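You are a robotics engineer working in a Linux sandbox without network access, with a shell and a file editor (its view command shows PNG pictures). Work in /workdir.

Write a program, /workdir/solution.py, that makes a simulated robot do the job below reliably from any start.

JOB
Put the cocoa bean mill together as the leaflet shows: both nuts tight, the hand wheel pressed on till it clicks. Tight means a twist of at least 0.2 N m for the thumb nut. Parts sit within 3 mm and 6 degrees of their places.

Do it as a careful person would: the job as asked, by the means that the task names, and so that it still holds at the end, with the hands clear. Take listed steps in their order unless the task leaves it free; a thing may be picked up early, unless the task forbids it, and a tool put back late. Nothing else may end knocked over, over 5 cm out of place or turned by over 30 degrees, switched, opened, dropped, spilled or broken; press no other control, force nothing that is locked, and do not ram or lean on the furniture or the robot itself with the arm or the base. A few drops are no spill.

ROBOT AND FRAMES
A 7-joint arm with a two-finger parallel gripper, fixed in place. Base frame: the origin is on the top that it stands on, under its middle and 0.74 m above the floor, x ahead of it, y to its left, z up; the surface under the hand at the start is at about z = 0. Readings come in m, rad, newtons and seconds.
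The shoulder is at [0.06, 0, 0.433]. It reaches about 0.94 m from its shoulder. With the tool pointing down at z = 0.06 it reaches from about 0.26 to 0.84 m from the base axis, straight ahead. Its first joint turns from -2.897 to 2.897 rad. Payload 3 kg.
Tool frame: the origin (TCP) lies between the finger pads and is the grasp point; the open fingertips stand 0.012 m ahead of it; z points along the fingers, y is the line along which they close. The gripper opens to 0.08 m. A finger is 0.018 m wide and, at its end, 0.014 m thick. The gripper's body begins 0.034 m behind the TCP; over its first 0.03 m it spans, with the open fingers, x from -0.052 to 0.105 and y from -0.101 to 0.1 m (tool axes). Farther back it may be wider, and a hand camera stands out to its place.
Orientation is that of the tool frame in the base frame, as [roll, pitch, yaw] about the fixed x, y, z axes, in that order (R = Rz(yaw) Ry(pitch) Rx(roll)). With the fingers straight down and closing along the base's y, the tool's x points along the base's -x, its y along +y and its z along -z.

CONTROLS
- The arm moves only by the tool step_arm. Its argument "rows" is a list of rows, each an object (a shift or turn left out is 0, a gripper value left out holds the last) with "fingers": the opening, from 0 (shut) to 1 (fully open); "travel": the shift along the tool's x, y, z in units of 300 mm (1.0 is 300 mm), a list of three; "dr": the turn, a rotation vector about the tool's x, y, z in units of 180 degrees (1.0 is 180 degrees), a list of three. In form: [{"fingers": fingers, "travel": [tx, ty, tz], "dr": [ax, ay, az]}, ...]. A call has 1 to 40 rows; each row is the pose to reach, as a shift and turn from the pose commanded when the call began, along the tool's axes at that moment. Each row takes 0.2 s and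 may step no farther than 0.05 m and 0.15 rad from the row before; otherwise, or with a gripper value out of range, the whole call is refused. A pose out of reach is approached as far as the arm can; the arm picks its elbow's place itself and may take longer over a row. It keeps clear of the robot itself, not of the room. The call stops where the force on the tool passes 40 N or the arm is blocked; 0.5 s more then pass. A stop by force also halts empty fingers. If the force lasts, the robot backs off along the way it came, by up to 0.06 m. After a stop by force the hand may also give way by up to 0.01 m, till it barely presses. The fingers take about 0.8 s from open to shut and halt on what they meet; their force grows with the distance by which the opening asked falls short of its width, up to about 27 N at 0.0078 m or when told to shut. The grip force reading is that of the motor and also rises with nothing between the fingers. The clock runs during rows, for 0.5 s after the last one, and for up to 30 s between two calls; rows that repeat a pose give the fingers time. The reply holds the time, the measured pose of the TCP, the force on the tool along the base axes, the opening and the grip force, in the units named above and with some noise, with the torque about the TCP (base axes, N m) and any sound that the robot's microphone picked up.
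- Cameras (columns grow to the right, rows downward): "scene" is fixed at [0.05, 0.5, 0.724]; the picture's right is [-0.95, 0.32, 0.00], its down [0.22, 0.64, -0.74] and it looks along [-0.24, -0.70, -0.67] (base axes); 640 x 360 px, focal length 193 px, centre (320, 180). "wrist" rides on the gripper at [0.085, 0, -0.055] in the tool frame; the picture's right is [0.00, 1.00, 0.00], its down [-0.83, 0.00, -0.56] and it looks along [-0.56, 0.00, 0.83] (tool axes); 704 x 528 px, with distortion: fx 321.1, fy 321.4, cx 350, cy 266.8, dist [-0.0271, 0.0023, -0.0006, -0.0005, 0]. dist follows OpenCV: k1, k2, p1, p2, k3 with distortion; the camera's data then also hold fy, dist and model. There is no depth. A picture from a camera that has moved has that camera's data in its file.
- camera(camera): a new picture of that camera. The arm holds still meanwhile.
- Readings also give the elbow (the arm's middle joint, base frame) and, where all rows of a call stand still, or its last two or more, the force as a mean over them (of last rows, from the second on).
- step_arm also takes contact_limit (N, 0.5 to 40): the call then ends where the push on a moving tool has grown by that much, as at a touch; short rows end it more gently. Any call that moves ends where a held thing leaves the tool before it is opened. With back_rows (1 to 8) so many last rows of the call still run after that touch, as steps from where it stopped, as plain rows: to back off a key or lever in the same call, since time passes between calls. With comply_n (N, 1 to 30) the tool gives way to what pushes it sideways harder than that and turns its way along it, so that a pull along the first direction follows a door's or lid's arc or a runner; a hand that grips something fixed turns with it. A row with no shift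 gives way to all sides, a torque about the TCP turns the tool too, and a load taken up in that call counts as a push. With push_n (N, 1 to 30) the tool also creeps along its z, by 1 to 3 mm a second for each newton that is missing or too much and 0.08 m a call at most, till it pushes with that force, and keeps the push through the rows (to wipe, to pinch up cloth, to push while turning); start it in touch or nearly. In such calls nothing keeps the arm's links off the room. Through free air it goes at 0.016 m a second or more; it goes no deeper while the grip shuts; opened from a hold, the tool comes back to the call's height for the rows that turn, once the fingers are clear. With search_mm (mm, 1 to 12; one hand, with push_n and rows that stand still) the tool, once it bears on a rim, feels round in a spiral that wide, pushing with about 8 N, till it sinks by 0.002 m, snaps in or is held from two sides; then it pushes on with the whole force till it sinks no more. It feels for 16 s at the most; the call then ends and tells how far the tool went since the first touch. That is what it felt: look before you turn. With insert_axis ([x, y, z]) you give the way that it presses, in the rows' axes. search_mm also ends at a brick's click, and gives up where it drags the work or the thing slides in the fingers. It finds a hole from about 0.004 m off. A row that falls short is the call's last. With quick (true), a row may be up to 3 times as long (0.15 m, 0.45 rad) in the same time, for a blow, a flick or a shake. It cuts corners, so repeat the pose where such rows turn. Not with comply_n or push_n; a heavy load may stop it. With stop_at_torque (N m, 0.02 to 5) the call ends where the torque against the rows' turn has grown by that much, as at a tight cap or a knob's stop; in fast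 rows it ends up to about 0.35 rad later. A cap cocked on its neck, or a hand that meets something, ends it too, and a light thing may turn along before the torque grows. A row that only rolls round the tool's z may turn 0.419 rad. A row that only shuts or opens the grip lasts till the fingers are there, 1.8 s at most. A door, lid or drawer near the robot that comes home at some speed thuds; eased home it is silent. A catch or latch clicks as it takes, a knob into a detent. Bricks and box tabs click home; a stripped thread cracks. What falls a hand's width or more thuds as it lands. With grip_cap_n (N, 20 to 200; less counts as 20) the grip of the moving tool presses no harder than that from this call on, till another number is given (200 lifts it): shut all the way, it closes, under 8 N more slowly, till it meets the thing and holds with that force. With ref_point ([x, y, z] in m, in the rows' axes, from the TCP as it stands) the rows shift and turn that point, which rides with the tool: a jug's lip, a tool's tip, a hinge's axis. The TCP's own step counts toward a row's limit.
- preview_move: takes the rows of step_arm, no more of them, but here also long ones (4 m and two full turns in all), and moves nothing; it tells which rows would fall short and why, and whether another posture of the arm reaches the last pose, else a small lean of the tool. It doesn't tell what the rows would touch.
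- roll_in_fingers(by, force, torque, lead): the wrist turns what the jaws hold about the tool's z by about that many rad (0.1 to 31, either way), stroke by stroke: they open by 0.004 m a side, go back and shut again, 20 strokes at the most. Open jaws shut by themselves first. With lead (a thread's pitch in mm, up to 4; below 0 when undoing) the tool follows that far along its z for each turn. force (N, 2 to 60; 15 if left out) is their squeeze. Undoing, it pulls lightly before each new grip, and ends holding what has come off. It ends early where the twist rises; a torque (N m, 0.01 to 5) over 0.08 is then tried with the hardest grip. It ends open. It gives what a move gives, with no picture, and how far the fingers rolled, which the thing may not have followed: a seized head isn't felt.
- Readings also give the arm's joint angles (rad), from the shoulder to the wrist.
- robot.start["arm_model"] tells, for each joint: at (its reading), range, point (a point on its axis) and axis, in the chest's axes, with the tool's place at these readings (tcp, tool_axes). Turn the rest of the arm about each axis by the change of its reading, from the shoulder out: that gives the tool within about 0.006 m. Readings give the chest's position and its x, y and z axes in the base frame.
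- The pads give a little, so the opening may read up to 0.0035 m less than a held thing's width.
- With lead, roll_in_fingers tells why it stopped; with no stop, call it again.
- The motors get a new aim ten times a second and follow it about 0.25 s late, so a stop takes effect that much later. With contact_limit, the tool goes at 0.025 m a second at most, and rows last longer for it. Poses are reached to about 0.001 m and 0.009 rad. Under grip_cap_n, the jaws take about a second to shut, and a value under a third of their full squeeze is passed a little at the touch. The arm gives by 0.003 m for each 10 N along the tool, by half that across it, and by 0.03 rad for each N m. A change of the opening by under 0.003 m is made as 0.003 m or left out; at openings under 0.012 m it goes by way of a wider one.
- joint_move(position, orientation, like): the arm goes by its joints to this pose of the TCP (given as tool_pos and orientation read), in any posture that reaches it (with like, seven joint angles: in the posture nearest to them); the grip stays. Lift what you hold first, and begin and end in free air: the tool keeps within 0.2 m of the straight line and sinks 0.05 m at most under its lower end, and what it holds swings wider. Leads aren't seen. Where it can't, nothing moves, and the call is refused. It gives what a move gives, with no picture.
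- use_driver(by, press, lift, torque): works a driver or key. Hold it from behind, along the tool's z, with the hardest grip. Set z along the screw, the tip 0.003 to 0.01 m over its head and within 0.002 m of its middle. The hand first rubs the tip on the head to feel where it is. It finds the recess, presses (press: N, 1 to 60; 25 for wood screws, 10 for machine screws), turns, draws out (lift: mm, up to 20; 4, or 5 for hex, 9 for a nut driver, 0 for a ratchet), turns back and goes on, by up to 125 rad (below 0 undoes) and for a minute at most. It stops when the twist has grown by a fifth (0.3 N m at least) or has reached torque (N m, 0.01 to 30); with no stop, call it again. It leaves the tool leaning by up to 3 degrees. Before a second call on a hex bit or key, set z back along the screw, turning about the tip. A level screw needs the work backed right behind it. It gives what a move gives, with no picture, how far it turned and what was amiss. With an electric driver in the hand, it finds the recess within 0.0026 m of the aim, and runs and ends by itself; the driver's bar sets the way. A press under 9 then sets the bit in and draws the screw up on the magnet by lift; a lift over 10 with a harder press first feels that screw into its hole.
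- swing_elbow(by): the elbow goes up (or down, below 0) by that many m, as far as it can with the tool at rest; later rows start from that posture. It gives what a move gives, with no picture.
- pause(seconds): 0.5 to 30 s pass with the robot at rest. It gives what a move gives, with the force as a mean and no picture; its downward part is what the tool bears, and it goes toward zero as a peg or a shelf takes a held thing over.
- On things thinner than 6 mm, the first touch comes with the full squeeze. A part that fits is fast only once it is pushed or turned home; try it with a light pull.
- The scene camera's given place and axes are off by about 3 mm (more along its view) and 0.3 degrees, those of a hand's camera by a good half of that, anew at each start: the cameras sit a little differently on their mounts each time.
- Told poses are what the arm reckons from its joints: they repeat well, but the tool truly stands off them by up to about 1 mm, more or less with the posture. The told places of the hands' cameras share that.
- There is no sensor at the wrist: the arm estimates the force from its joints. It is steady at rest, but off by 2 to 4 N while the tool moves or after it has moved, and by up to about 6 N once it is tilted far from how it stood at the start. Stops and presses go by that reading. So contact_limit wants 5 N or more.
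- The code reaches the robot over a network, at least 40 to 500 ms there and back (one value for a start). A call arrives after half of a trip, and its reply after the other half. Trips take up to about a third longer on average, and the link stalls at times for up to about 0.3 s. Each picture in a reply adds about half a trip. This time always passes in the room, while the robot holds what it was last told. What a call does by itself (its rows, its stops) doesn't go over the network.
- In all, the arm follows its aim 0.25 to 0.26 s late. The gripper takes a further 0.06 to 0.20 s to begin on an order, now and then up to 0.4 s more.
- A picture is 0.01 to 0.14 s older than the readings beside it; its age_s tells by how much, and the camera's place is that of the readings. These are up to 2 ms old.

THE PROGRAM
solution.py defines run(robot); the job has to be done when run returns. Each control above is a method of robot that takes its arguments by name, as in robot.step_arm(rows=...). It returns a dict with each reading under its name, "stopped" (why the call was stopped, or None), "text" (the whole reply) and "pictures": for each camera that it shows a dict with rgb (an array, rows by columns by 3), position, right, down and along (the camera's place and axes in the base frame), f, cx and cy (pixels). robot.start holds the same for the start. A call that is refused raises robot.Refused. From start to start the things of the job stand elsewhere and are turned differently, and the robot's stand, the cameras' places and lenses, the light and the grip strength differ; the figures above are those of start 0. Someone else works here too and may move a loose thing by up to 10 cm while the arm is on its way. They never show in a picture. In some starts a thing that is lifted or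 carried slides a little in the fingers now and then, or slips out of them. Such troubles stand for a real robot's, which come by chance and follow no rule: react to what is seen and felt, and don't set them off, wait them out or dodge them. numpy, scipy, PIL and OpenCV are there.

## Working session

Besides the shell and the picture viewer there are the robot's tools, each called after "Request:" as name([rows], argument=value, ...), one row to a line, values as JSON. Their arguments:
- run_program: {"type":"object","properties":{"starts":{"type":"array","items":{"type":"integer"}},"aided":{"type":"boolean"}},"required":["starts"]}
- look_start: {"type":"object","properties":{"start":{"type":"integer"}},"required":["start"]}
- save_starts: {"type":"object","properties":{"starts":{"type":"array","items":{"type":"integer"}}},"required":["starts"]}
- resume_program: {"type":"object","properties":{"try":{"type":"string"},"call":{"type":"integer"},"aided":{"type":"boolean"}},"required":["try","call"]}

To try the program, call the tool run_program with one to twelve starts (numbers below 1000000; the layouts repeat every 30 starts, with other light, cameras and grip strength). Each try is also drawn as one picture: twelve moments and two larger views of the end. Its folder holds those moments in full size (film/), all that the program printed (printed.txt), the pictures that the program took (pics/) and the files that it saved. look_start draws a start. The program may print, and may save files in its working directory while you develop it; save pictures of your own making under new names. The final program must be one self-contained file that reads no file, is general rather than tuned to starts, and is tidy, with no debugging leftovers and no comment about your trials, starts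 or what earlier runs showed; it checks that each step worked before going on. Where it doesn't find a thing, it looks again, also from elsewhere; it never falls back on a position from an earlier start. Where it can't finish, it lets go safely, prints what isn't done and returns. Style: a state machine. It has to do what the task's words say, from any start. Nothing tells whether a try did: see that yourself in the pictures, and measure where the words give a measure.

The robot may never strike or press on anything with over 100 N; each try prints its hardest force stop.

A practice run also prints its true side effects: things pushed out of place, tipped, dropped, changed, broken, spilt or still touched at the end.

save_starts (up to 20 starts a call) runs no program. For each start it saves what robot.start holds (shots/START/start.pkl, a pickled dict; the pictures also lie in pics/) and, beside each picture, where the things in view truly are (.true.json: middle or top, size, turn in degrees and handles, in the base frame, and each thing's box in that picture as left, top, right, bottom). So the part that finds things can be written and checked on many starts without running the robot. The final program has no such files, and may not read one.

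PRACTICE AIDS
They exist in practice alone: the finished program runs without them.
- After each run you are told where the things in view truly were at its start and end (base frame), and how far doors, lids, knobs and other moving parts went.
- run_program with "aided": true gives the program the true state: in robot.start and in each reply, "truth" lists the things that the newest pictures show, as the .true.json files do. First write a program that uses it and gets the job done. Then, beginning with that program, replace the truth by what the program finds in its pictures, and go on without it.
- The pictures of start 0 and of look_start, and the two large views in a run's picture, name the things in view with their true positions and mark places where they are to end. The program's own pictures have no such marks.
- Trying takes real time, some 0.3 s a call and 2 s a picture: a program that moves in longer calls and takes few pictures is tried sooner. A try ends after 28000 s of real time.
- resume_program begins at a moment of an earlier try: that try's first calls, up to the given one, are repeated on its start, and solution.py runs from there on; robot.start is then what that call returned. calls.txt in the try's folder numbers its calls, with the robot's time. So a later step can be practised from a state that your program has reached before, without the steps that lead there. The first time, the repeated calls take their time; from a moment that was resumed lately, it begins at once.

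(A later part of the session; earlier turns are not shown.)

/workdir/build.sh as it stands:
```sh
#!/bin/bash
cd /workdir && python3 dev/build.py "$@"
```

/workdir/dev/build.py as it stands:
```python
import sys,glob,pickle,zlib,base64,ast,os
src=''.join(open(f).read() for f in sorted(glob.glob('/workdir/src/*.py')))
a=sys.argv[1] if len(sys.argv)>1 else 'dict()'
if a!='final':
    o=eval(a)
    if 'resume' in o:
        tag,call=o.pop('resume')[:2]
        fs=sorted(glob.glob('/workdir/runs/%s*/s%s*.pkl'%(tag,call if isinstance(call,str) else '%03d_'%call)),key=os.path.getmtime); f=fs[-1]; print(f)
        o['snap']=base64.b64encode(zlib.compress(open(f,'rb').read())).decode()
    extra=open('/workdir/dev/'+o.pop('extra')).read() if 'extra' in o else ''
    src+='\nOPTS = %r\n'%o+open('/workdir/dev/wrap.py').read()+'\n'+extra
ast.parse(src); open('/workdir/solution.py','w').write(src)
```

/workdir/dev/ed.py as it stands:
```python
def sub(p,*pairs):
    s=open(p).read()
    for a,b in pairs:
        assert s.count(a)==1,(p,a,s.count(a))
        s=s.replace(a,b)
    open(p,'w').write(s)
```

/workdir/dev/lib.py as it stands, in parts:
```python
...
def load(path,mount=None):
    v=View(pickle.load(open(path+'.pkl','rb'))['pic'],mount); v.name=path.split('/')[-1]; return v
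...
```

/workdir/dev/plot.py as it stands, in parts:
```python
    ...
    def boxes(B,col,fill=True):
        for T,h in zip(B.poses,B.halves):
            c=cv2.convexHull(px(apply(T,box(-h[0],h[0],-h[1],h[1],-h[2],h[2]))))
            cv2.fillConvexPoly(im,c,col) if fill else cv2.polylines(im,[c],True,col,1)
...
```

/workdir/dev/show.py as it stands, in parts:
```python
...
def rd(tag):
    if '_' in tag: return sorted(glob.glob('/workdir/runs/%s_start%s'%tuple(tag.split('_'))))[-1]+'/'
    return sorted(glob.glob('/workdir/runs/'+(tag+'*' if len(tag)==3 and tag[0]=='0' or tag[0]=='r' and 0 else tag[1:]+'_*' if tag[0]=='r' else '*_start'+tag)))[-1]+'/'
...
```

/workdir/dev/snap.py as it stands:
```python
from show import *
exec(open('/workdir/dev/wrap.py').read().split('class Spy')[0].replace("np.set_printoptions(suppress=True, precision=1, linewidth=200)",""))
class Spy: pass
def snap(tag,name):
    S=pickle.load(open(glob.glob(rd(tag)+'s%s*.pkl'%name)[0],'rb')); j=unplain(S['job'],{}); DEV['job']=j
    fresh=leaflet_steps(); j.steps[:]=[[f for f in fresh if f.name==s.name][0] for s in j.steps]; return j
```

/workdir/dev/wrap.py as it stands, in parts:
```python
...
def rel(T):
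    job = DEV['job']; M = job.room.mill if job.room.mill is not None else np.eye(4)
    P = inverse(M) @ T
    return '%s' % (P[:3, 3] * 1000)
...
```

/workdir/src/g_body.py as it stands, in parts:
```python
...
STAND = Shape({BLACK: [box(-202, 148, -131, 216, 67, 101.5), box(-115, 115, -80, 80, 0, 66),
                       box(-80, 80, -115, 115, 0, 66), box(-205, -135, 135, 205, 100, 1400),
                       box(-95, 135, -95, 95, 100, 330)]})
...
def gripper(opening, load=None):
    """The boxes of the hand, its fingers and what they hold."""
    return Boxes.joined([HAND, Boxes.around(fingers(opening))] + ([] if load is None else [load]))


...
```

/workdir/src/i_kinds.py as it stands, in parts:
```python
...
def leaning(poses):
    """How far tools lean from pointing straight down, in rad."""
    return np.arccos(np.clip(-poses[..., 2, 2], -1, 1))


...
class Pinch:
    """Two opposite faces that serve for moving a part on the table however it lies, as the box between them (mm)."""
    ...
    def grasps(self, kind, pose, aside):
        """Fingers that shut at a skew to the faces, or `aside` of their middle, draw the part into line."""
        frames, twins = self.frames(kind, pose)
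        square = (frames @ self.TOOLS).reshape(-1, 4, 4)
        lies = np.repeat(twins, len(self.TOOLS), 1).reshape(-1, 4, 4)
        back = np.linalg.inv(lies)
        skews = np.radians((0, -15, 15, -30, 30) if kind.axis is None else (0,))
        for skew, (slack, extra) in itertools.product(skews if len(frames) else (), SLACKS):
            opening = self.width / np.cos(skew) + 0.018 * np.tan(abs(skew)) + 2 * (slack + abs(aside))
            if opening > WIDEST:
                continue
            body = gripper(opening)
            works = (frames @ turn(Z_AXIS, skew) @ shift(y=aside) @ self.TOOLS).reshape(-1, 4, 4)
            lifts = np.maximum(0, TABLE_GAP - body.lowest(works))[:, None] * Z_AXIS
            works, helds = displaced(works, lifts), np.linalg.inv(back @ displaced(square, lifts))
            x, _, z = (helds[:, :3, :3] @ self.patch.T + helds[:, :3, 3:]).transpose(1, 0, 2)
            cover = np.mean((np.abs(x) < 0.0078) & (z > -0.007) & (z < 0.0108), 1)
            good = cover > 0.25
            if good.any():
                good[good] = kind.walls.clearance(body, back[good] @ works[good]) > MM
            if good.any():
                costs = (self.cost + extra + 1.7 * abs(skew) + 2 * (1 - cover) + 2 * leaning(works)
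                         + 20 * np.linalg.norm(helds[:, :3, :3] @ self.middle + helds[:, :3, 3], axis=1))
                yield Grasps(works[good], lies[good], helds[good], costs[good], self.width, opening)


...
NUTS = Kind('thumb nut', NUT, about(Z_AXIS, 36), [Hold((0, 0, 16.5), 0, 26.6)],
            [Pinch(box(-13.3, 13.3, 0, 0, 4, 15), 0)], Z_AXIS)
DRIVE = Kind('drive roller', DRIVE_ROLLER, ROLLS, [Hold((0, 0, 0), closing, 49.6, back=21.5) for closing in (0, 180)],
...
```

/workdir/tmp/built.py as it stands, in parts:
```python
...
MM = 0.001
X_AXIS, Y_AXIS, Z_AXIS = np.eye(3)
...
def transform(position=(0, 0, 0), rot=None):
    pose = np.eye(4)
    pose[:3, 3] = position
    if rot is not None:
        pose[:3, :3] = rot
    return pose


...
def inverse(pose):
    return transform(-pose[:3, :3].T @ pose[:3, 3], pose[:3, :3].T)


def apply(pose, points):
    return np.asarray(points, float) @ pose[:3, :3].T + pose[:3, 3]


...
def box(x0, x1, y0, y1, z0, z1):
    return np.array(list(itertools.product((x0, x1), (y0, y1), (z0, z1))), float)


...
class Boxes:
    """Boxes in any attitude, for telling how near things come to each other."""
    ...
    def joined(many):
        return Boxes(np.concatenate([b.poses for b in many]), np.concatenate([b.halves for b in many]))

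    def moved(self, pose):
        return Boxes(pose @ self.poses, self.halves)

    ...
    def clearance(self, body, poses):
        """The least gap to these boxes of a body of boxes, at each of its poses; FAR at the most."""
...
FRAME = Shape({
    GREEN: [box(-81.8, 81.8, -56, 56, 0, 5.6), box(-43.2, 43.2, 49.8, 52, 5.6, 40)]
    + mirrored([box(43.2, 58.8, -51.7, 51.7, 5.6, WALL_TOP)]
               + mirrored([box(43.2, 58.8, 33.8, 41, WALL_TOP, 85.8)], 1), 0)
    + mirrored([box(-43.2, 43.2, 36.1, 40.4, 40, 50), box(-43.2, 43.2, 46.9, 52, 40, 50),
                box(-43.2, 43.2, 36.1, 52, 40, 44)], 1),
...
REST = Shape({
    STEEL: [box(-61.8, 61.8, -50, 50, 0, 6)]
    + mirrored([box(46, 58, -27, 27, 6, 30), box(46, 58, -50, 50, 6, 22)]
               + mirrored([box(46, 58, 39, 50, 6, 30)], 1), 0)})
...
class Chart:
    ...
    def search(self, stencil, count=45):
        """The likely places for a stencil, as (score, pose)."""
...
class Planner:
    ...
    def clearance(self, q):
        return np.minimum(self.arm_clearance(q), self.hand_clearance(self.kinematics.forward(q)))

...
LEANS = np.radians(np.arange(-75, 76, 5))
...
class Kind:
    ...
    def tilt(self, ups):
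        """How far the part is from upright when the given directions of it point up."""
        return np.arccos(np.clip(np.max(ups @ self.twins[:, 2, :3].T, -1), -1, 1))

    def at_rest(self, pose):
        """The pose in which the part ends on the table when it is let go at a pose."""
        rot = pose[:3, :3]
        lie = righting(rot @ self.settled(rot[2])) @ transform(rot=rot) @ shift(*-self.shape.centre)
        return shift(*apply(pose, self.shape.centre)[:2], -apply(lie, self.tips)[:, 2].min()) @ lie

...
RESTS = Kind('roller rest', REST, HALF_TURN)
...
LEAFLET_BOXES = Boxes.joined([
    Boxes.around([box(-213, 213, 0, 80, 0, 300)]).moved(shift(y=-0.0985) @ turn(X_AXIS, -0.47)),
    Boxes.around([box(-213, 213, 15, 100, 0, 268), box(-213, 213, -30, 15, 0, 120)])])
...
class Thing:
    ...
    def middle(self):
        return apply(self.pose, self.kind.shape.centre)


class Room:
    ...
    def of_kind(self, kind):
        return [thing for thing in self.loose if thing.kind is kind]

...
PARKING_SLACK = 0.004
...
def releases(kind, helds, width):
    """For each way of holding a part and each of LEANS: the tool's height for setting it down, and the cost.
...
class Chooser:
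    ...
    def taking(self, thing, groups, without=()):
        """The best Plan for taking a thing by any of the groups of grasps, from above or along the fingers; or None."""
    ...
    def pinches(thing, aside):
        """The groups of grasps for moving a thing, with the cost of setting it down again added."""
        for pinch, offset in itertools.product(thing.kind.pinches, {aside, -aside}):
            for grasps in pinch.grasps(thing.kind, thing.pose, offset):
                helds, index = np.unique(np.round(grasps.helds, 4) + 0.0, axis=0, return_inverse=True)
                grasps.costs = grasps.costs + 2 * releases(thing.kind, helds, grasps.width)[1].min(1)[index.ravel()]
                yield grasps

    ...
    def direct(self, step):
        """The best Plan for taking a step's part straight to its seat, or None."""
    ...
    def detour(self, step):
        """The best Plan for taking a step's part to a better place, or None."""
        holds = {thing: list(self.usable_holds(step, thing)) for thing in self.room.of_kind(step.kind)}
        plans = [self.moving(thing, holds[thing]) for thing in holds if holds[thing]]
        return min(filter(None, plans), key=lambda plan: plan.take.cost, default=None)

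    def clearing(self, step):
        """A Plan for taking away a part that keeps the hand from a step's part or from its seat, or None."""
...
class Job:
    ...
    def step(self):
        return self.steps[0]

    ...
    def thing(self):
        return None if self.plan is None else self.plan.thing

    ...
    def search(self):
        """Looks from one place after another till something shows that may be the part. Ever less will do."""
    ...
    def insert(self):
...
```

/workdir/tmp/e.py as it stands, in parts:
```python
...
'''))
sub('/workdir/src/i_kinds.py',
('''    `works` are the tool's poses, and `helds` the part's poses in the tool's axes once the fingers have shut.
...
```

```bash
cd /workdir && cat src/k_plan.py; sed -n '/^class Planner/,$p' src/h_arm.py
```

```text
# --------------------------------------------------------------------------
# Choosing how to take a part and where to bring it
# --------------------------------------------------------------------------

PARKING_SLACK = 0.004
LEANING_TOOLS = np.array([pointing_down(lean) for lean in LEANS])


def releases(kind, helds, width):
    """For each way of holding a part and each of LEANS: the tool's height for setting it down, and the cost.

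    A part that does not end upright costs most; it also costs to let it topple or fall the last bit.
    """
    parts = LEANING_TOOLS @ helds[:, None]
    ups = parts[..., 2, :3]
    part_depth = -np.min(ups @ kind.tips.T, -1) - parts[..., 2, 3]
    hand_depth = TABLE_GAP - gripper(width + 2 * PARKING_SLACK).lowest(LEANING_TOOLS)
    drop, ends = np.maximum(0, hand_depth - part_depth), kind.settled(ups)
    tilt, fall = kind.tilt(ends), np.arccos(np.clip(np.sum(ends * ups, -1), -1, 1))
    lie = maximum_filter1d(np.where(tilt < 0.1, 0, 4 + 2 * tilt), 5, mode='nearest')
    return part_depth + drop, np.where(drop < 0.015, lie + 150 * drop + fall + 0.6 * np.abs(LEANS), np.inf)


class Plan:
    """A thing to move: the Reach for taking it, how the fingers then hold it, and the Reach for putting it down."""

    def __init__(self, thing, grasps, take):
        self.thing, self.take, self.put, self.to_mill, self.setbacks = thing, take, None, False, 0
        self.held, self.width, self.opening = grasps.helds[take.index], grasps.width, grasps.opening


class Chooser:
    """Weighs the grasps of a part by how well the arm gets to them, on the table and at the mill."""

    HOVER = 0.03
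    NO_TABLE = -1.0
    ASIDES = (0.0, 0.011, 0.022)

    def __init__(self, arm, room):
        self.arm, self.room = arm, room
        self.spoilt = []

    def misgivings(self, works):
        """What it costs to try working poses that are like ones that have failed; after two failures, too much."""
        failures = sum(np.linalg.norm((works - pose)[:, :3] * (0.02, 0.02, 0.02, 1), axis=(1, 2)) < 0.008
                       for pose in self.spoilt)
        return np.where(failures < 2, 3.0 * failures, np.inf)

    def taking(self, thing, groups, without=()):
        """The best Plan for taking a thing by any of the groups of grasps, from above or along the fingers; or None."""
        without, boxes, best = [thing, *without], thing.kind.shape.boxes, None
        obstacles, around = self.room.obstacles(without), self.room.obstacles(without, self.NO_TABLE)
        least = min(around.clearance(boxes, thing.pose[None])[0] - MM, 2 * MM)
        for grasps in groups:
            planner = Planner(self.arm, gripper(grasps.opening), obstacles)
            poses = np.broadcast_to(thing.pose, grasps.works.shape)
            load = Load(boxes, poses, around, least, thing.kind.walls, grasps.lies)
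            for leads, extra in ((Z_AXIS, 0.0), (-grasps.works[:, :3, 2], 1.0)):
                costs = grasps.costs + extra + self.misgivings(grasps.works)
                costs[costs > (np.inf if best is None else best.take.cost - 0.5)] = np.inf
                take = planner.reach(grasps.works, costs, self.HOVER * leads, load, 1.5 * MM)
                if take is not None and (best is None or take.cost < best.take.cost):
                    best = Plan(thing, grasps, take)
        return best

    def fitting(self, step, thing, hold, without=()):
        """The best Reach for fitting a part in a hold, or None."""
        room, without = self.room, [thing, *without]
        way = room.mill[:3, :3] @ step.way
        parts = shift(*(step.short * way)) @ room.mill @ step.aim @ step.kind.twins
        works = parts @ hold.tool
        costs = np.where(leaning(works) < 1.65, 0.6 * leaning(works), np.inf) + self.misgivings(works)
        load = Load(step.kind.shape.boxes, parts, room.obstacles(without, self.NO_TABLE, False), MM, step.kind.walls)
        planner = Planner(self.arm, gripper(hold.width + 2 * RELEASE_SLACK), room.obstacles(without))
        return planner.reach(works, costs, (step.entry - step.short + 0.012) * way, load, 0.3 * MM)

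    def pushing(self, step, thing):
        """The best Reach for pushing a part home by its near end with an edge of the shut fingers, or None."""
        end = self.room.mill @ step.seat @ shift(0, step.kind.shape.low[1], 0.013)
        works, costs = [], []
        for tilt, quarter in itertools.product(np.radians(np.arange(15, 76, 1.5)), range(4)):
            tool = turn(X_AXIS, tilt) @ turn(Z_AXIS, quarter * np.pi / 2) @ pointing_down(0)
            tips = apply(tool, oblong(9, 13, 12) * MM)
            works.append(end @ shift(*-tips[np.argsort(tips[:, 1])[2:]].mean(0)) @ tool)
            costs.append(abs(tilt - 0.4) + (quarter % 2 == 0))
        works, obstacles = np.array(works), self.room.obstacles([thing])
        lead = (step.short + step.slack + 0.003) * self.room.mill[:3, :3] @ step.way
        load = Load(Boxes.around(fingers(0)), works, obstacles, MM)
        return Planner(self.arm, gripper(0), obstacles).reach(works, np.array(costs), lead, load, 0.3 * MM)

    def free_spots(self, thing, count=5):
        """Places on bare table, at an easy reach and well away from all else, each with its cost."""
        spots, around = self.room.bare, self.room.obstacles([thing], self.NO_TABLE)
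        room = Boxes.joined([around, LANES.moved(self.room.mill)]).distances(spots + 0.06 * Z_AXIS).min(1)
        cost = (25 * np.maximum(0, 0.14 - room) + 30 * (np.linalg.norm(spots, axis=1) - 0.52) ** 2
                + 2 * np.linalg.norm(spots - thing.middle, axis=1))
        cost[around.distances(spots).min(1) < thing.kind.shape.radius + 0.015] = np.inf
        for _ in range(count):
            if np.isfinite(cost).any():
                spot = spots[cost.argmin()]
                yield spot, cost.min()
                cost[np.linalg.norm(spots - spot, axis=1) < 0.07] = np.inf

    def parking(self, thing, held, width, holds=()):
        """The best Reach for setting a held part down, or None. If it ends upright, one of the holds gets at it."""
        kind, works, costs = thing.kind, [], []
        (heights,), (prices,) = releases(kind, held[None], width)
        for (spot, cost), yaw, i in itertools.product(self.free_spots(thing), np.arange(16) * np.pi / 8,
                                                      np.flatnonzero(prices < prices.min() + 2)):
            tool = flat_pose(0, 0, yaw, heights[i]) @ LEANING_TOOLS[i]
            works.append(shift(*(spot - apply(tool @ held, kind.shape.centre))[:2]) @ tool)
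            costs.append(cost + 2 * prices[i])
        works, costs = np.reshape(works, (-1, 4, 4)), np.array(costs)
        planner = Planner(self.arm, gripper(min(WIDEST, width + 2 * PARKING_SLACK)), self.room.obstacles([thing]))
        load = Load(kind.shape.boxes, works @ held, self.room.obstacles([thing], self.NO_TABLE), 0.005, kind.walls)
        for _ in range(10):
            put = planner.reach(works, costs, self.HOVER * Z_AXIS, load, MM)
            if put is None:
                return None
            after = Thing(kind, kind.at_rest(put.work @ held))
            if (not holds or kind.tilt(after.pose[2, :3]) > 0.1
                    or any(self.taking(after, hold.grasps(kind, after.pose), [thing]) for hold in holds[:2])):
                return put
            costs[np.abs(works[:, :3, 1] - put.work[:3, 1]).max(1) < 0.01] = np.inf
        return None

    @staticmethod
    def pinches(thing, aside):
        """The groups of grasps for moving a thing, with the cost of setting it down again added."""
        for pinch, offset in itertools.product(thing.kind.pinches, {aside, -aside}):
            for grasps in pinch.grasps(thing.kind, thing.pose, offset):
                helds, index = np.unique(np.round(grasps.helds, 4) + 0.0, axis=0, return_inverse=True)
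                grasps.costs = grasps.costs + 2 * releases(thing.kind, helds, grasps.width)[1].min(1)[index.ravel()]
                yield grasps

    def moving(self, thing, holds=()):
        """The best Plan for bringing a thing to a better place on the table or nearer to upright, or None."""
        for aside in self.ASIDES:
            plan = self.taking(thing, self.pinches(thing, aside))
            if plan is not None:
                plan.put = self.parking(thing, plan.held, plan.width, holds)
                if plan.put is not None:
                    return plan
        return None

    def usable_holds(self, step, thing, without=()):
        """The holds in which a part can be brought to its seat."""
        return (hold for hold in step.kind.holds if self.fitting(step, thing, hold, without) is not None)

    def direct(self, step):
        """The best Plan for taking a step's part straight to its seat, or None."""
        best, best_cost = None, np.inf
        for hold, thing in itertools.product(step.kind.holds, self.room.of_kind(step.kind)):
            plan = self.taking(thing, hold.grasps(thing.kind, thing.pose)) if hold.cost + 0.5 < best_cost else None
            if plan is not None and plan.take.cost < best_cost:
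                plan.put, plan.to_mill = self.fitting(step, thing, hold), True
                if plan.put is not None and plan.take.cost + plan.put.cost < best_cost:
                    best, best_cost = plan, plan.take.cost + plan.put.cost
        return best

    def detour(self, step):
        """The best Plan for taking a step's part to a better place, or None."""
        holds = {thing: list(self.usable_holds(step, thing)) for thing in self.room.of_kind(step.kind)}
        plans = [self.moving(thing, holds[thing]) for thing in holds if holds[thing]]
        return min(filter(None, plans), key=lambda plan: plan.take.cost, default=None)

    def clearing(self, step):
        """A Plan for taking away a part that keeps the hand from a step's part or from its seat, or None."""
        for thing in self.room.of_kind(step.kind):
            groups = [grasps for aside in self.ASIDES for grasps in self.pinches(thing, aside)]

            def is_free(without):
                return (any(self.usable_holds(step, thing, without))
                        and any(self.taking(thing, [grasps], without) for grasps in groups))

            blocking = [t for t in self.room.loose if t is not thing and t.kind not in (RESTS, DRIVE, IDLE)]
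            blocking.sort(key=lambda t: -t.kind.shape.radius)
            if is_free(blocking):
                for other in list(blocking):
                    if is_free([t for t in blocking if t is not other]):
                        blocking.remove(other)
                plan = next(filter(None, map(self.moving, blocking)), None)
                if plan is not None:
                    return plan
        return None
class Planner:
    """Plans for the arm with a given gripper body among given obstacles."""

    def __init__(self, arm, body, obstacles):
        self.arm, self.kinematics, self.body, self.obstacles = arm, arm.kinematics, body, obstacles

    def hand_clearance(self, poses):
        return self.obstacles.clearance(self.body, poses)

    def arm_clearance(self, q):
        links = self.kinematics.links(q)[:, ARM_BALLS[:, 0].astype(int)]
        balls = np.einsum('nkab,kb->nka', links[..., :3, :3], ARM_BALLS[:, 1:4] * MM) + links[..., :3, 3]
        gaps = self.obstacles.distances(balls.reshape(-1, 3)).min(1).reshape(len(links), -1) - ARM_BALLS[:, 4] * MM
        return np.minimum(gaps.min(1), Boxes.FAR)

    def clearance(self, q):
        return np.minimum(self.arm_clearance(q), self.hand_clearance(self.kinematics.forward(q)))

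    def postures(self, goals):
        """The best posture for each goal, and its cost: infinite where no posture keeps the links clear."""
        q, reached = self.kinematics.postures(goals)
        room = np.full(reached.shape, -1.0)
        if reached.any():
            room[reached] = self.arm_clearance(q[reached])
        cost = self.kinematics.awkwardness(q) + 0.03 * np.sum((q - self.arm.q) ** 2, 2)
        cost = np.where(room > 0, cost + 40 * np.maximum(0, 0.02 - room), np.inf)
        best = np.arange(len(q)), cost.argmin(1)
        return q[best], cost[best]

    def follow(self, q, goals):
        """Carries postures on to nearby goals; tells which get there with the links clear."""
        moved, reached = self.kinematics.solve(np.asarray(goals), q, rounds=14, relax=False)
        return moved, reached & (np.abs(moved - q).max(1) < 1.0) & (self.arm_clearance(moved) > 0)

    def is_open(self, a, b, spare=0.02):
        """Whether the joints can go straight from a to b, with room to spare except near the ends."""
        q = np.linspace(a, b, int(np.abs(b - a).max() / 0.02) + 5)
        places = self.kinematics.forward(q)[:, :3, 3]
        room = self.clearance(q)
        start, end = (room[i] - MM + 0.15 * np.linalg.norm(places - places[i], axis=1) for i in (0, -1))
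        return bool(np.all(room >= np.minimum(spare, np.minimum(start, end))))

    def raised(self, q, height):
        """A posture like q with the tool higher; where it has to, it also goes in or out, or tilts."""
        pose = self.kinematics.forward(q)[0]
        inward = unit((self.kinematics.shoulder - pose[:3, 3]) * (1, 1, 0))
        attitudes = [rotation(tilt * np.cross(inward, Z_AXIS)) @ pose[:3, :3] for tilt in (0, 0.25, -0.25)]
        goals = [transform(pose[:3, 3] + height * (Z_AXIS + share * inward), attitude)
                 for attitude in attitudes for share in (0, 0.5, -0.5, 1, -1)]
        moved, good = self.follow(np.tile(q, (len(goals), 1)), goals)
        good &= self.clearance(moved) > min(0.012, self.clearance(q)[0] - MM)
        return moved[good.argmax()] if good.any() and height > 0 else q

    def ways(self, goal, detours=60):
        """Open ways to a posture as lists of postures: the lowest first, and then detours by some other posture."""
        start = self.arm.q
        heights = (0, 0.04, 0.09, 0.16, 0.26)
        ups = [q for q in (self.raised(start, h) for h in heights) if self.is_open(start, q, 0.008)]
        downs = [q for q in (self.raised(goal, h) for h in heights) if self.is_open(q, goal, 0.008)]
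        pairs = sorted(itertools.product(range(len(ups)), range(len(downs))), key=lambda p: (max(p), sum(p)))
        for i, j in pairs:
            if self.is_open(ups[i], downs[j]):
                yield [ups[i], downs[j], goal]
        middle, chance = (start + goal) / 2, np.random.default_rng(0)
        high = np.r_[middle[0], -0.1, 0, 2.1, 0, 1.0, middle[6]]
        for share in np.linspace(0.05, 1, detours):
            via = middle + min(1, 2 * share) * (high - middle) + 0.6 * share * chance.normal(size=7)
            via = np.clip(via, self.kinematics.low, self.kinematics.high)
            if self.clearance(via)[0] > 0.02:
                up = next((q for q in ups if self.is_open(q, via)), None)
                down = None if up is None else next((q for q in downs if self.is_open(via, q)), None)
                if down is not None:
                    yield [up, via, down, goal]

    def legs(self, a, b):
        """Cuts a move into legs over which the tool goes nearly straight, and a laden arm rolls its links little."""
        places = self.kinematics.forward(np.linspace(a, b, 9))[:, :3, 3]
        stray = np.linalg.norm(places - np.linspace(places[0], places[-1], 9), axis=1).max()
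        roll = 0 if self.arm.held_width is None else np.abs(b - a)[[2, 4]].max()
        if stray < 0.14 and roll < 0.7 and places[:, 2].min() > min(places[0, 2], places[-1, 2]) - 0.03:
            return [(a, b)] if np.abs(b - a).max() > 0.003 else []
        return self.legs(a, (a + b) / 2) + self.legs((a + b) / 2, b)

    def go(self, a, b):
        """Goes over one leg: by the joints if the hand is empty, else by rows, in which the elbow may stray."""
        arm = self.arm
        with contextlib.suppress(arm.robot.Refused):
            if arm.held_width is None and np.abs(a - arm.q).max() < 0.2:
                return arm.swing(b)
        arrived = arm.bear(a, b)
        with contextlib.suppress(arm.robot.Refused):
            if arrived and np.abs(b - arm.q).max() > 0.2 and self.is_open(arm.q, b):
                return arm.swing(b)
        return arrived

    def travel(self, goal):
        """Takes the arm to a posture; tells whether it got there."""
        for attempt in range(3):
            way = next(itertools.islice(self.ways(goal), attempt, None), None)
            if way is None:
                return False
            if all(self.go(*leg) for a, b in zip([self.arm.q] + way, way) for leg in self.legs(a, b)):
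                return True
        return False

    def ranked(self, goals, costs, least):
        """The indices of the goals that the hand has room at, the best first and in batches, with their costs."""
        order = np.flatnonzero(np.isfinite(costs) & self.kinematics.may_reach(goals))
        order = order[np.argsort(costs[order])]
        for first in range(0, len(order), 600):
            some = order[first:first + 600]
            room = self.hand_clearance(goals[some])
            some, room = some[room > least], room[room > least]
            some = some[np.argsort(costs[some] + tightness(room))]
            yield from (some[i:i + 60] for i in range(0, len(some), 60))

    def visit(self, goals, costs):
        """Goes to the best of several poses; tells whether it got to one."""
        goals = np.asarray(goals)
        for batch in self.ranked(goals, costs, 0.008):
            q, cost = self.postures(goals[batch])
            if any(np.isfinite(cost[i]) and self.travel(q[i]) for i in np.argsort(cost + costs[batch])[:3]):
                return True
        return False

    def reach(self, works, costs, leads, load, least):
        """The best Reach to any of the working poses, with `ready` at the shifts `leads` from them, or None."""
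        leads = np.broadcast_to(leads, (len(works), 3))
        for batch in self.ranked(works, costs, least):
            q, cost = self.postures(works[batch])
            q, good = self.follow(q, displaced(works[batch], leads[batch]))
            good &= np.isfinite(cost)
            for slant in (0, 0.8, -0.6) if good.any() else ():
                chosen = batch[good]
                moves = self.ways_out(works[chosen], leads[chosen], slant, load.boxes.lowest(load.poses[chosen]))
                reach = self.best_way_out(chosen, works, moves, q[good], cost[good] + costs[chosen], load, least)
                if reach is not None:
                    return reach
        return None

    def ways_out(self, works, leads, slant, load_levels):
        """Ten shifts from each working pose: three to `ready`, and six up from there at a slant from the shoulder."""
        height = np.maximum(0, SAFE_LEVEL - leads[:, 2] - np.minimum(self.body.lowest(works), load_levels))
        outward = unit((works[:, :3, 3] - self.kinematics.shoulder) * (1, 1, 0))
        rises = height[:, None] * (Z_AXIS + slant * outward)
        shares = np.arange(10)[:, None]
        return np.minimum(shares / 3, 1) * leads[:, None] + np.maximum((shares - 3) / 6, 0) * rises[:, None]

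    def best_way_out(self, chosen, works, moves, q, costs, load, least):
        """The best Reach along the moves from the chosen working poses, or None."""
        path = displaced(works[chosen, None], moves)
        room = self.hand_clearance(path.reshape(-1, 4, 4)).reshape(-1, 10).min(1)
        load_room = load.obstacles.clearance(load.boxes, displaced(load.poses[chosen, None], moves).reshape(-1, 4, 4))
        high, good = self.follow(q, path[:, -1])
        good &= (room > least) & (load_room.reshape(-1, 10).min(1) > load.least)
        if load.walls is not None:
            passing = np.linalg.inv(load.lies[chosen, None]) @ path
            good &= load.walls.clearance(self.body, passing.reshape(-1, 4, 4)).reshape(-1, 10).min(1) > 0.5 * MM
        whirl = 3 * np.maximum(0, np.abs(high - q).max(1) - 0.45)
        costs = np.where(good, costs + 0.3 * self.kinematics.awkwardness(high) + whirl + tightness(room), np.inf)
        i = costs.argmin()
        return Reach(chosen[i], path[i, [0, 3, -1]], (q[i], high[i]), costs[i]) if good[i] else None
```

```bash
cd /workdir && export OMP_NUM_THREADS=1 OPENBLAS_NUM_THREADS=1; ls runs/042_start171/p*.pkl | tail -1; N=$(ls runs/042_start171/p*.pkl | wc -l); python3 dev/show.py 042_171:$((N-3)),$((N-1)) -f; grep -n "^NUT\b\|^NUT =" -A2 src/d_parts.py; grep -n "^BLOCK\|^BAR\|^LEAFLET" -A3 src/d_parts.py
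```

```text
runs/042_start171/p092.pkl
39:NUT = Shape({BLACK: [rod(13.3, 4, 15), rod(7, 0, 4, sides=20)]}, [ring(4.1, 15, sides=20), ring(4.1, 0, sides=20)])
40-ROLLER_STEEL = [lying(solid) for solid in [rod(17.8, -24.8, 24.8), rod(5, -60, 60, sides=20)]
41-                + mirrored([rod(8, 39.5, 41, sides=20)], 2)]
34:BLOCK = Shape({
35-    BRASS: [box(-8, 8, -33, 33, 0, 7.8), box(-8, 8, -12, 12, 7.8, 18)]
36-    + mirrored([np.vstack([box(-8, 8, 24.4, 33, 7.8, 15), box(-8, 8, 26.1, 33, 15, 18)[1::2]])], 1)},
37-    [oblong(4.4, 4.4, 18), oblong(4.4, 4.4, 0)])
38:BAR = Shape({STEEL: [box(-8, 8, -33, 33, 0, 12)]}, [ring(4.75, 12, sides=20), ring(4.75, 0, sides=20)])
39-NUT = Shape({BLACK: [rod(13.3, 4, 15), rod(7, 0, 4, sides=20)]}, [ring(4.1, 15, sides=20), ring(4.1, 0, sides=20)])
40-ROLLER_STEEL = [lying(solid) for solid in [rod(17.8, -24.8, 24.8), rod(5, -60, 60, sides=20)]
41-                + mirrored([rod(8, 39.5, 41, sides=20)], 2)]
--
66:LEAFLET = Shape({STEEL: [np.vstack([oblong(210, 96.5, 0), box(-210, 210, 37, 39, 264, 265)])]})
67-
68-
```

View /workdir/tmp/a.png

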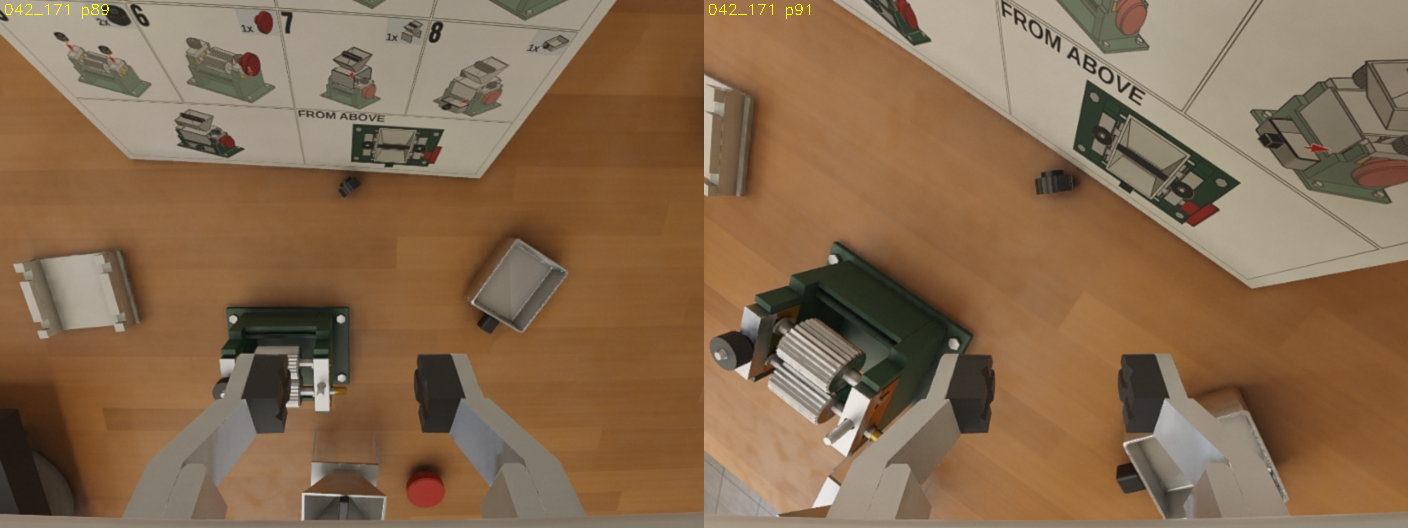

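```bash
cd /workdir && export OMP_NUM_THREADS=1 OPENBLAS_NUM_THREADS=1; python3 - <<'E'
import sys; sys.path.insert(0,'/workdir/dev')
from ed import sub
sub('src/i_kinds.py',
('''[Pinch(box(-13.3, 13.3, 0, 0, 4, 15), 0)], Z_AXIS)''','''[Pinch(box(-13.3, 13.3, 0, 0, 4, 15), 0), Pinch(box(-5, 5, -5, 5, 0, 15), 2, 0.8)], Z_AXIS)'''),
('''if kind.axis is None else (0,))''','''if kind.axis is None or kind.axis @ self.axis else (0,))'''))
E
cd dev; cat > t7.py <<'E'
from snap import *
import time
j=snap('042_171','372_choose'); c=j.chooser; s=j.step; t=time.time()
p=c.direct(s) or c.detour(s) or c.clearing(s); print(time.time()-t)
if p: print('w%.0f o%.0f lean %.0f cost %.1f -> %s lean %.0f cost %.1f'%(p.width/MM,p.opening/MM,np.degrees(leaning(p.take.work)),p.take.cost,rel(p.put.work),np.degrees(leaning(p.put.work)),p.put.cost), rel(p.take.work), (inverse(j.room.mill)@p.take.work)[:3,1])
E
python3 t7.py; cat hard.py
```

```text
1.0190091133117676
w15 o40 lean 25 cost 19.7 -> [-122.0366  143.8994   22.6509] lean 5 cost 15.9 [ 78.644  206.1628  19.3437] [-0.9223  0.3864 -0.    ]
from plan1 import *
for s,n,kind in ((4,7,NUTS),(13,7,NUTS),(11,5,BARS)):
    R=full_room(s); arm=FakeArm(ST); C=Chooser(arm,R); steps=leaflet_steps()
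    for st in steps[:n]:
        th=max(R.of_kind(st.kind),key=lambda t:np.hypot(*t.pose[:2,3])); R.loose.remove(th); th.pose=R.mill@st.seat; R.fitted.append(th)
    th=R.of_kind(kind)[0]; print(s,'part at',th.pose[:3,3],np.degrees(yaw_of(th.pose)))
    R.loose=[th]
    for g in [g for a in (0.011,0.022) for g in C.pinches(th,a)]:
        P=Planner(arm,gripper(g.opening),R.obstacles([th]))
        room=P.hand_clearance(g.works); ok=room>-0.001
        if not ok.any(): continue
        idx=np.flatnonzero(ok); idx=idx[np.argsort(-room[idx])][:400]
        q,reached=arm.kinematics.postures(g.works[idx]); _,cost=P.postures(g.works[idx])
        print('  w%.0f o%.0f n%d room>-1: %d, >1.5: %d, best %.1f; reached %d, armclear %d'%(g.width*1e3,g.opening*1e3,len(room),ok.sum(),(room>0.0015).sum(),room.max()*1e3,reached.any(1).sum(),np.isfinite(cost).sum()))
        for i in np.flatnonzero(reached.any(1))[:2]:
            W=g.works[idx[i]]; print('      room %.1f z-axis %s x-axis %s tcp %s cost %.1f'%(room[idx[i]]*1e3,W[:3,2].round(2),W[:3,0].round(2),((W[:3,3]-th.pose[:3,3])*1e3).round(0),cost[i]), q[i][reached[i]][0].round(2), P.arm_clearance(q[i][reached[i]]))
    print(C.moving(th))
```

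```bash
cd /workdir/dev && export OMP_NUM_THREADS=1 OPENBLAS_NUM_THREADS=1; cat > cover.py <<'E'
from snap import *
import time,re
rng=np.random.default_rng(int(sys.argv[1])); T0=time.time()
NAMES=['right bearing block','idle roller','right clamp bar','right thumb nut','hand wheel','bean hopper','nib pan']
tags=['042_%d'%s for s in range(168,180) if s!=171]
out=[]
def case(name,where):
    tag=tags[rng.integers(len(tags))]
    call=int(re.search(r'\[choose\] %s t=\d+ #(\d+)'%name,open(rd(tag)+'log.txt').read()).group(1))
    j=snap(tag,'%03d_choose'%call); R=j.room; K=j.step.kind
    th=R.of_kind(K)[0]
    others=Boxes.joined([STAND.boxes,FRAME.boxes.moved(R.mill),LEAFLET_BOXES.moved(R.leaflet)]+[t.kind.shape.boxes.moved(t.pose) for t in R.loose+R.fitted if t is not th])
    tgt={'leaflet':LEAFLET_BOXES.moved(R.leaflet),'mill':FRAME.boxes.moved(R.mill),'stand':STAND.boxes,'rest':REST.boxes.moved(R.of_kind(RESTS)[0].pose)}.get(where)
    for _ in range(6000):
        p=apply(R.mill,(rng.uniform(-0.45,0.45),rng.uniform(-0.33,0.25),0))
        pose=K.at_rest(transform(p,Rotation.random(random_state=rng).as_matrix()))
        if others.clearance(K.shape.boxes,pose[None])[0]>0.0 and (tgt is None or tgt.clearance(K.shape.boxes,pose[None])[0]<0.012): break
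    else: return
    th.pose=pose; c=j.chooser; s=j.step
    p=c.direct(s) or c.detour(s) or c.clearing(s)
    out.append((name,where,p is not None,tag,call,pose))
    pickle.dump(out,open('/workdir/tmp/cover%s.pkl'%sys.argv[1],'wb'))
while time.time()-T0<float(sys.argv[2]):
    for where in ('leaflet','mill','stand','rest','any'):
        for name in NAMES:
            if time.time()-T0<float(sys.argv[2]): case(name,where)
E
cat > cover_sum.py <<'E'
import pickle,sys,collections
D=sum([pickle.load(open('/workdir/tmp/cover%s.pkl'%s,'rb')) for s in sys.argv[1:]],[])
for name in dict.fromkeys(d[0] for d in D):
    print('%-20s'%name,'  '.join('%s %d/%d'%(w,sum(d[2] for d in D if d[:2]==(name,w)),sum(1 for d in D if d[:2]==(name,w))) for w in dict.fromkeys(d[1] for d in D)))
E
(python3 cover.py 1 500 > ../tmp/c1.txt 2>&1 &); sleep 3; python3 cover.py 2 500; sleep 15; cat ../tmp/c1.txt; python3 cover_sum.py 1 2
```

```text
right bearing block  leaflet 6/7  mill 7/7  stand 2/7  rest 4/5  any 5/5
idle roller          leaflet 5/7  mill 7/7  stand 1/7  rest 5/5  any 5/5
right clamp bar      leaflet 7/7  mill 7/7  stand 1/7  rest 5/5  any 5/5
right thumb nut      leaflet 6/7  mill 7/7  stand 0/7  rest 5/5  any 5/5
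hand wheel           leaflet 7/7  mill 6/7  stand 5/7  rest 2/5  any 5/5
bean hopper          leaflet 5/7  mill 7/7  stand 7/7  rest 5/5  any 3/5
nib pan              leaflet 5/7  mill 6/7  stand 4/6  rest 4/5  any 4/5
```

```bash
cd /workdir/dev && export OMP_NUM_THREADS=1 OPENBLAS_NUM_THREADS=1; cat > t8.py <<'E'
from snap import *
np.set_printoptions(precision=2)
D=sum([pickle.load(open('/workdir/tmp/cover%s.pkl'%s,'rb')) for s in (1,2)],[])
for name,where,ok,tag,call,pose in D:
    if where=='stand' or ok: continue
    j=snap(tag,'%03d_choose'%call); K=j.step.kind; th=j.room.of_kind(K)[0]; th.pose=pose; c=j.chooser
    take=any(c.taking(th,c.pinches(th,a)) for a in c.ASIDES)
    print(name,where,tag,'up',pose[2,:3],'at',np.round(apply(inverse(j.room.mill),th.middle)*1e3),'r %.2f'%np.hypot(*th.middle[:2]),'take',take)
E
python3 t8.py
```

```text
right thumb nut leaflet 042_170 up [ 0.96  0.29 -0.  ] at [-313.  240.   13.] r 0.93 take False
nib pan leaflet 042_172 up [-0. -0. -1.] at [-361.  181.   15.] r 0.45 take True
hand wheel mill 042_174 up [ 0.43 -0.53  0.73] at [-113.   46.   24.] r 0.48 take False
hand wheel rest 042_175 up [-0.  0.  1.] at [-313.   62.   21.] r 0.25 take False
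nib pan rest 042_170 up [-0.  0. -1.] at [-441.  -33.   15.] r 0.94 take False
nib pan any 042_173 up [-0. -0. -1.] at [-333.  119.   15.] r 0.89 take True
bean hopper any 042_172 up [-0.99  0.   -0.17] at [-331.  112.   38.] r 0.39 take True
bean hopper leaflet 042_168 up [-0.99 -0.   -0.17] at [126. 158.  38.] r 0.67 take True
idle roller leaflet 042_170 up [-0.    0.63 -0.77] at [-304.  211.   18.] r 0.91 take False
nib pan leaflet 042_176 up [ 0. -0. -1.] at [-42. 137.  15.] r 0.60 take False
nib pan mill 042_173 up [ 0.  0. -1.] at [-75. 115.  15.] r 0.67 take True
hand wheel rest 042_169 up [-0.6   0.32  0.73] at [-380.   52.   24.] r 0.29 take False
idle roller leaflet 042_168 up [-0.  -1.   0.1] at [-279.  172.   18.] r 0.29 take False
bean hopper leaflet 042_170 up [ 0.63 -0.77 -0.  ] at [-240.  163.   61.] r 0.83 take False
right bearing block rest 042_170 up [-0. -0.  1.] at [-394.   11.    8.] r 0.91 take False
hand wheel rest 042_170 up [ 0.  0. -1.] at [-427.   13.    8.] r 0.94 take False
right bearing block leaflet 042_170 up [ 1. -0. -0.] at [-321.  242.    8.] r 0.94 take False
bean hopper any 042_179 up [-0.63 -0.77  0.  ] at [ 152. -287.   61.] r 0.63 take False
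```

```bash
cd /workdir && ./build.sh "dict(verbose=1, limit=2400, until='hand wheel', resume=('042_start171','372_choose'), renote=1)"
```

```text
/workdir/runs/042_start171/s372_choose.pkl
```

Request:
resume_program(try="042_start171", call=372, aided=true)

```text
start 171: the program ran to its end; ended at 1255 s after 119 calls; force stops 0; side effects: none; picture: runs/043_start171/film.png
truly, at the start (base frame, m): brass bearing block middle [0.634, 0.224, 0.009], turned -29.0 degrees; clamp bar middle [0.423, 0.127, 0.006], turned 118.0 degrees; brass bearing block middle [0.474, 0.373, 0.009], turned 77.0 degrees; clamp bar middle [0.299, 0.118, 0.006], turned 175.0 degrees; drive roller middle [0.225, 0.317, 0.027], turned -84.0 degrees; idle roller middle [0.21, 0.382, 0.027], turned -84.0 degrees; bean hopper middle [0.553, 0.088, 0.054], turned -93.0 degrees; nib pan middle [0.767, 0.35, 0.015], turned -31.0 degrees; thumb nut middle [0.627, 0.394, 0.008], turned -153.0 degrees; thumb nut middle [0.478, 0.444, 0.008], turned 135.0 degrees; hand wheel middle [0.676, 0.038, 0.015], turned -19.0 degrees; roller rest middle [0.213, 0.348, 0.015], turned 6.0 degrees; leaflet middle [0.516, 0.595, 0.133], turned -3.0 degrees
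truly, at the end (base frame, m): brass bearing block middle [0.531, 0.267, 0.071], turned 0.0 degrees; clamp bar middle [0.429, 0.267, 0.086], turned 180.0 degrees; brass bearing block middle [0.429, 0.268, 0.071], turned -180.0 degrees; clamp bar middle [0.531, 0.267, 0.086], turned 0.0 degrees; drive roller middle [0.489, 0.249, 0.074], turned -90.0 degrees; idle roller middle [0.48, 0.286, 0.074], turned -90.0 degrees; bean hopper middle [0.553, 0.088, 0.054], turned -93.0 degrees; nib pan middle [0.767, 0.35, 0.015], turned -31.0 degrees; thumb nut middle [0.429, 0.268, 0.099], turned -165.0 degrees; thumb nut middle [0.531, 0.268, 0.099], turned -77.0 degrees; leaflet middle [0.516, 0.599, 0.133], turned -3.0 degrees; roller rest middle [0.213, 0.348, 0.015], turned 6.0 degrees
[mislay] right thumb nut t=999 #438 real 118 the part slipped from the fingers
[choose] hand wheel t=1255 #491 real 374
```

```bash
cd /workdir && grep  "^\[\|found\|plan\|leads\|see_held" runs/043_start171/log.txt | cut -c1-150 | head -50
```

```text
[choose] right thumb nut t=0 #372 real 0 
   plan thumb nut at [ 77.3 219.8  13.3] tilt 90 w15 o40 lean 25 cost 19.7 -> PARK [-122.   143.9   22.7] lean 5 cost 15.9
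[approach] right thumb nut t=0 #372 real 1 
[pick] right thumb nut t=883 #380 real 14 
[carry] right thumb nut t=889 #382 real 18 
[set_down] right thumb nut t=901 #388 real 33 
   p083 see_held 0.46 n50 at [-6.7  7.5 10. ] moved [-1.8 -0.   0.7] rot [ 0. -0.  0.]
[choose] right thumb nut t=912 #394 real 44 
   plan thumb nut at [-112.2  145.5   13.2] tilt 90 w27 o39 lean 15 cost 4.5 -> PARK [-477.8  145.3   20.6] lean 45 cost 4.7
[approach] right thumb nut t=912 #394 real 44 
[pick] right thumb nut t=926 #401 real 54 
[carry] right thumb nut t=931 #403 real 58 
[set_down] right thumb nut t=942 #408 real 70 
   p086 see_held 0.86 n102 at [-9.3  0.2  7. ] moved [-0.4  0.2  0.4] rot [-0.  0. -0.]
[mislay] right thumb nut t=953 #414 real 81 
[search] right thumb nut t=953 #414 real 81 
   leads ['[-476.8  147.6    8.8]']
[inspect] right thumb nut t=956 #417 real 84 
   found thumb nut at [-477.3  147.3    8.8] up [0.0, 0.0, 1.0]
[choose] right thumb nut t=973 #426 real 98 
   plan thumb nut at [-477.3  147.3    0. ] tilt 0 w27 o39 lean 0 cost 0.7 -> mill [ 51.    0.  116.3] lean 0 cost 0.1
[approach] right thumb nut t=973 #426 real 98 
[pick] right thumb nut t=986 #433 real 107 
[carry] right thumb nut t=992 #435 real 111 
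[lost] right thumb nut t=998 #437 real 117 
[mislay] right thumb nut t=999 #438 real 118 the part slipped from the fingers
[search] right thumb nut t=1001 #439 real 120 
   leads ['[-145.4  147.     8.8]']
[inspect] right thumb nut t=1006 #442 real 124 
   found thumb nut at [-145.5  147.1    8.8] up [0.0, 0.0, 1.0]
[choose] right thumb nut t=1026 #453 real 139 
   plan thumb nut at [-145.5  147.1    0. ] tilt 0 w27 o39 lean 0 cost 0.7 -> mill [ 51.    0.  116.3] lean 0 cost 0.0
[approach] right thumb nut t=1026 #453 real 139 
[pick] right thumb nut t=1041 #461 real 149 
[carry] right thumb nut t=1047 #463 real 152 
[line_up] right thumb nut t=1055 #467 real 163 
   p099 see_held 0.71 n104 at [ 0.7  0.2 16.1] moved [ 0.3  0.2 -0.2] rot [-0.1 -0.1 -0. ]
   p100 see_held 0.75 n104 at [ 0.6  0.3 16.2] moved [-0.1  0.   0. ] rot [-0. -0. -0.]
[insert] right thumb nut t=1061 #473 real 171 
[tighten] right thumb nut t=1065 #474 real 175 
[next_step] right thumb nut t=1251 #489 real 372 
[choose] hand wheel t=1255 #491 real 374 
```

```bash
cd /workdir && export OMP_NUM_THREADS=1 OPENBLAS_NUM_THREADS=1; python3 - <<'E'
import sys; sys.path.insert(0,'/workdir/dev')
from ed import sub
sub('src/k_plan.py',
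('''np.flatnonzero(prices < prices.min() + 2)''','''np.flatnonzero(np.isfinite(prices))'''))
E
cd dev; cat > t9.py <<'E'
from snap import *
import time
np.set_printoptions(precision=2)
D=sum([pickle.load(open('/workdir/tmp/cover%s.pkl'%s,'rb')) for s in sys.argv[1:]],[])
T0=time.time()
for name,where,ok,tag,call,pose in sorted(D,key=lambda d:d[2]):
    if where=='stand' or name not in ('bean hopper','nib pan') or time.time()-T0>480: continue
    j=snap(tag,'%03d_choose'%call); K=j.step.kind; th=j.room.of_kind(K)[0]; th.pose=pose; c=j.chooser; s=j.step; seq=[]; t0=time.time()
    if K.tilt(pose[2,:3])<0.1: continue
    for i in range(6):
        seq.append('%.0f'%np.degrees(K.tilt(th.pose[2,:3])))
        p=c.direct(s) or c.detour(s) or c.clearing(s)
        if p is None: seq.append('STUCK'); break
        if p.to_mill: seq.append('OK'); break
        p.thing.pose=p.thing.kind.at_rest(p.put.work@p.held)
    print(name,where,tag,'up',pose[2,:3],' '.join(seq),'%.0fs'%(time.time()-t0),flush=True)
E
(python3 t9.py 1 > ../tmp/c1.txt 2>&1 &); sleep 3; python3 t9.py 2; sleep 10; cat ../tmp/c1.txt
```

```text
nib pan leaflet 042_176 up [ 0. -0. -1.] 180 STUCK 23s
nib pan mill 042_173 up [ 0.  0. -1.] 180 STUCK 30s
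bean hopper leaflet 042_170 up [ 0.63 -0.77 -0.  ] 90 STUCK 0s
bean hopper any 042_179 up [-0.63 -0.77  0.  ] 90 STUCK 0s
bean hopper leaflet 042_174 up [ 0.   -1.    0.06] 86 0 OK 1s
bean hopper mill 042_172 up [ 0.99  0.   -0.17] 100 OK 0s
bean hopper rest 042_172 up [-0.  0. -1.] 180 100 OK 5s
bean hopper any 042_169 up [ 0.99 -0.   -0.17] 100 OK 0s
bean hopper mill 042_177 up [-0. -0. -1.] 180 100 OK 5s
nib pan mill 042_178 up [-0.  0. -1.] 180 0 OK 2s
bean hopper rest 042_170 up [-0.  0. -1.] 180 100 OK 5s
bean hopper any 042_175 up [-0.99  0.   -0.17] 100 0 OK 6s
bean hopper leaflet 042_173 up [ 0.  0. -1.] 180 100 OK 4s
nib pan leaflet 042_175 up [ 0.  0. -1.] 180 0 OK 2s
bean hopper mill 042_168 up [ 0.99 -0.   -0.17] 100 OK 0s
nib pan mill 042_169 up [ 0.  0. -1.] 180 90 OK 5s
bean hopper rest 042_168 up [-0. -0. -1.] 180 100 100 0 OK 24s
bean hopper leaflet 042_169 up [ 0.   -1.    0.06] 86 0 OK 1s
bean hopper mill 042_169 up [-0. -0. -1.] 180 100 OK 4s
nib pan leaflet 042_172 up [-0. -0. -1.] 180 STUCK 32s
nib pan rest 042_170 up [-0.  0. -1.] 180 STUCK 22s
nib pan any 042_173 up [-0. -0. -1.] 180 STUCK 30s
bean hopper any 042_172 up [-0.99  0.   -0.17] 100 100 100 100 100 100 41s
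```

```bash
cd /workdir/dev && export OMP_NUM_THREADS=1 OPENBLAS_NUM_THREADS=1; cat ../tmp/c1.txt | tail -n +5; cat > t10.py <<'E'
from snap import *
np.set_printoptions(precision=2)
D=sum([pickle.load(open('/workdir/tmp/cover%s.pkl'%s,'rb')) for s in (1,2)],[])
for name,where,ok,tag,call,pose in D:
    if ok or (name,where,tag) not in (('nib pan','mill','042_173'),('nib pan','any','042_173'),('bean hopper','any','042_172'),('bean hopper','any','042_179')): continue
    j=snap(tag,'%03d_choose'%call); K=j.step.kind; th=j.room.of_kind(K)[0]; th.pose=pose; c=j.chooser
    for a in c.ASIDES:
        p=c.taking(th,c.pinches(th,a))
        if p is None: print(name,tag,a,'no take'); continue
        (h,),(pr,)=releases(K,p.held[None],p.width)
        print(name,tag,a,'w%.1f o%.1f lean %.0f'%(p.width/MM,p.opening/MM,np.degrees(leaning(p.take.work))),'tcp in part',inverse(p.held)[:3,3]*1e3,'prices',[(int(round(np.degrees(l))),round(float(x),1)) for l,x in zip(LEANS,pr) if np.isfinite(x)][::3],'walls',K.walls.clearance(gripper(p.width+2*PARKING_SLACK),inverse(p.held)[None])*1e3)
        break
E
python3 t10.py
```

```text
bean hopper leaflet 042_168 up [-0.99 -0.   -0.17] 100 100 0 OK 12s
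nib pan 042_173 0.0 no take
nib pan 042_173 0.011 no take
nib pan 042_173 0.022 w2.4 o69.2 lean 20 tcp in part [40.   32.78 13.45] prices [(-35, 12.6), (-20, 10.5), (-5, 10.6), (10, 10.9), (25, 11.3), (40, 11.7), (55, 12.2), (70, 11.0)] walls [-10.46]
bean hopper 042_172 0.0 w2.7 o14.7 lean 40 tcp in part [-34.    43.65  32.  ] prices [(-75, 8.9), (-60, 8.5), (-45, 8.0), (-30, 8.0), (-15, 8.1), (0, 8.2), (15, 8.6), (30, 8.3), (45, 0.7), (60, 0.6), (75, 3.1)] walls [4.]
nib pan 042_173 0.0 no take
nib pan 042_173 0.011 no take
nib pan 042_173 0.022 w2.4 o69.2 lean 20 tcp in part [40.   32.78 13.45] prices [(-75, 8.0), (-60, 12.3), (-45, 11.9), (-30, 11.5), (-15, 11.1), (0, 10.6), (15, 10.5), (30, 10.8), (45, 11.2), (60, 13.0)] walls [-10.46]
bean hopper 042_179 0.0 no take
bean hopper 042_179 0.011 no take
bean hopper 042_179 0.022 no take
```

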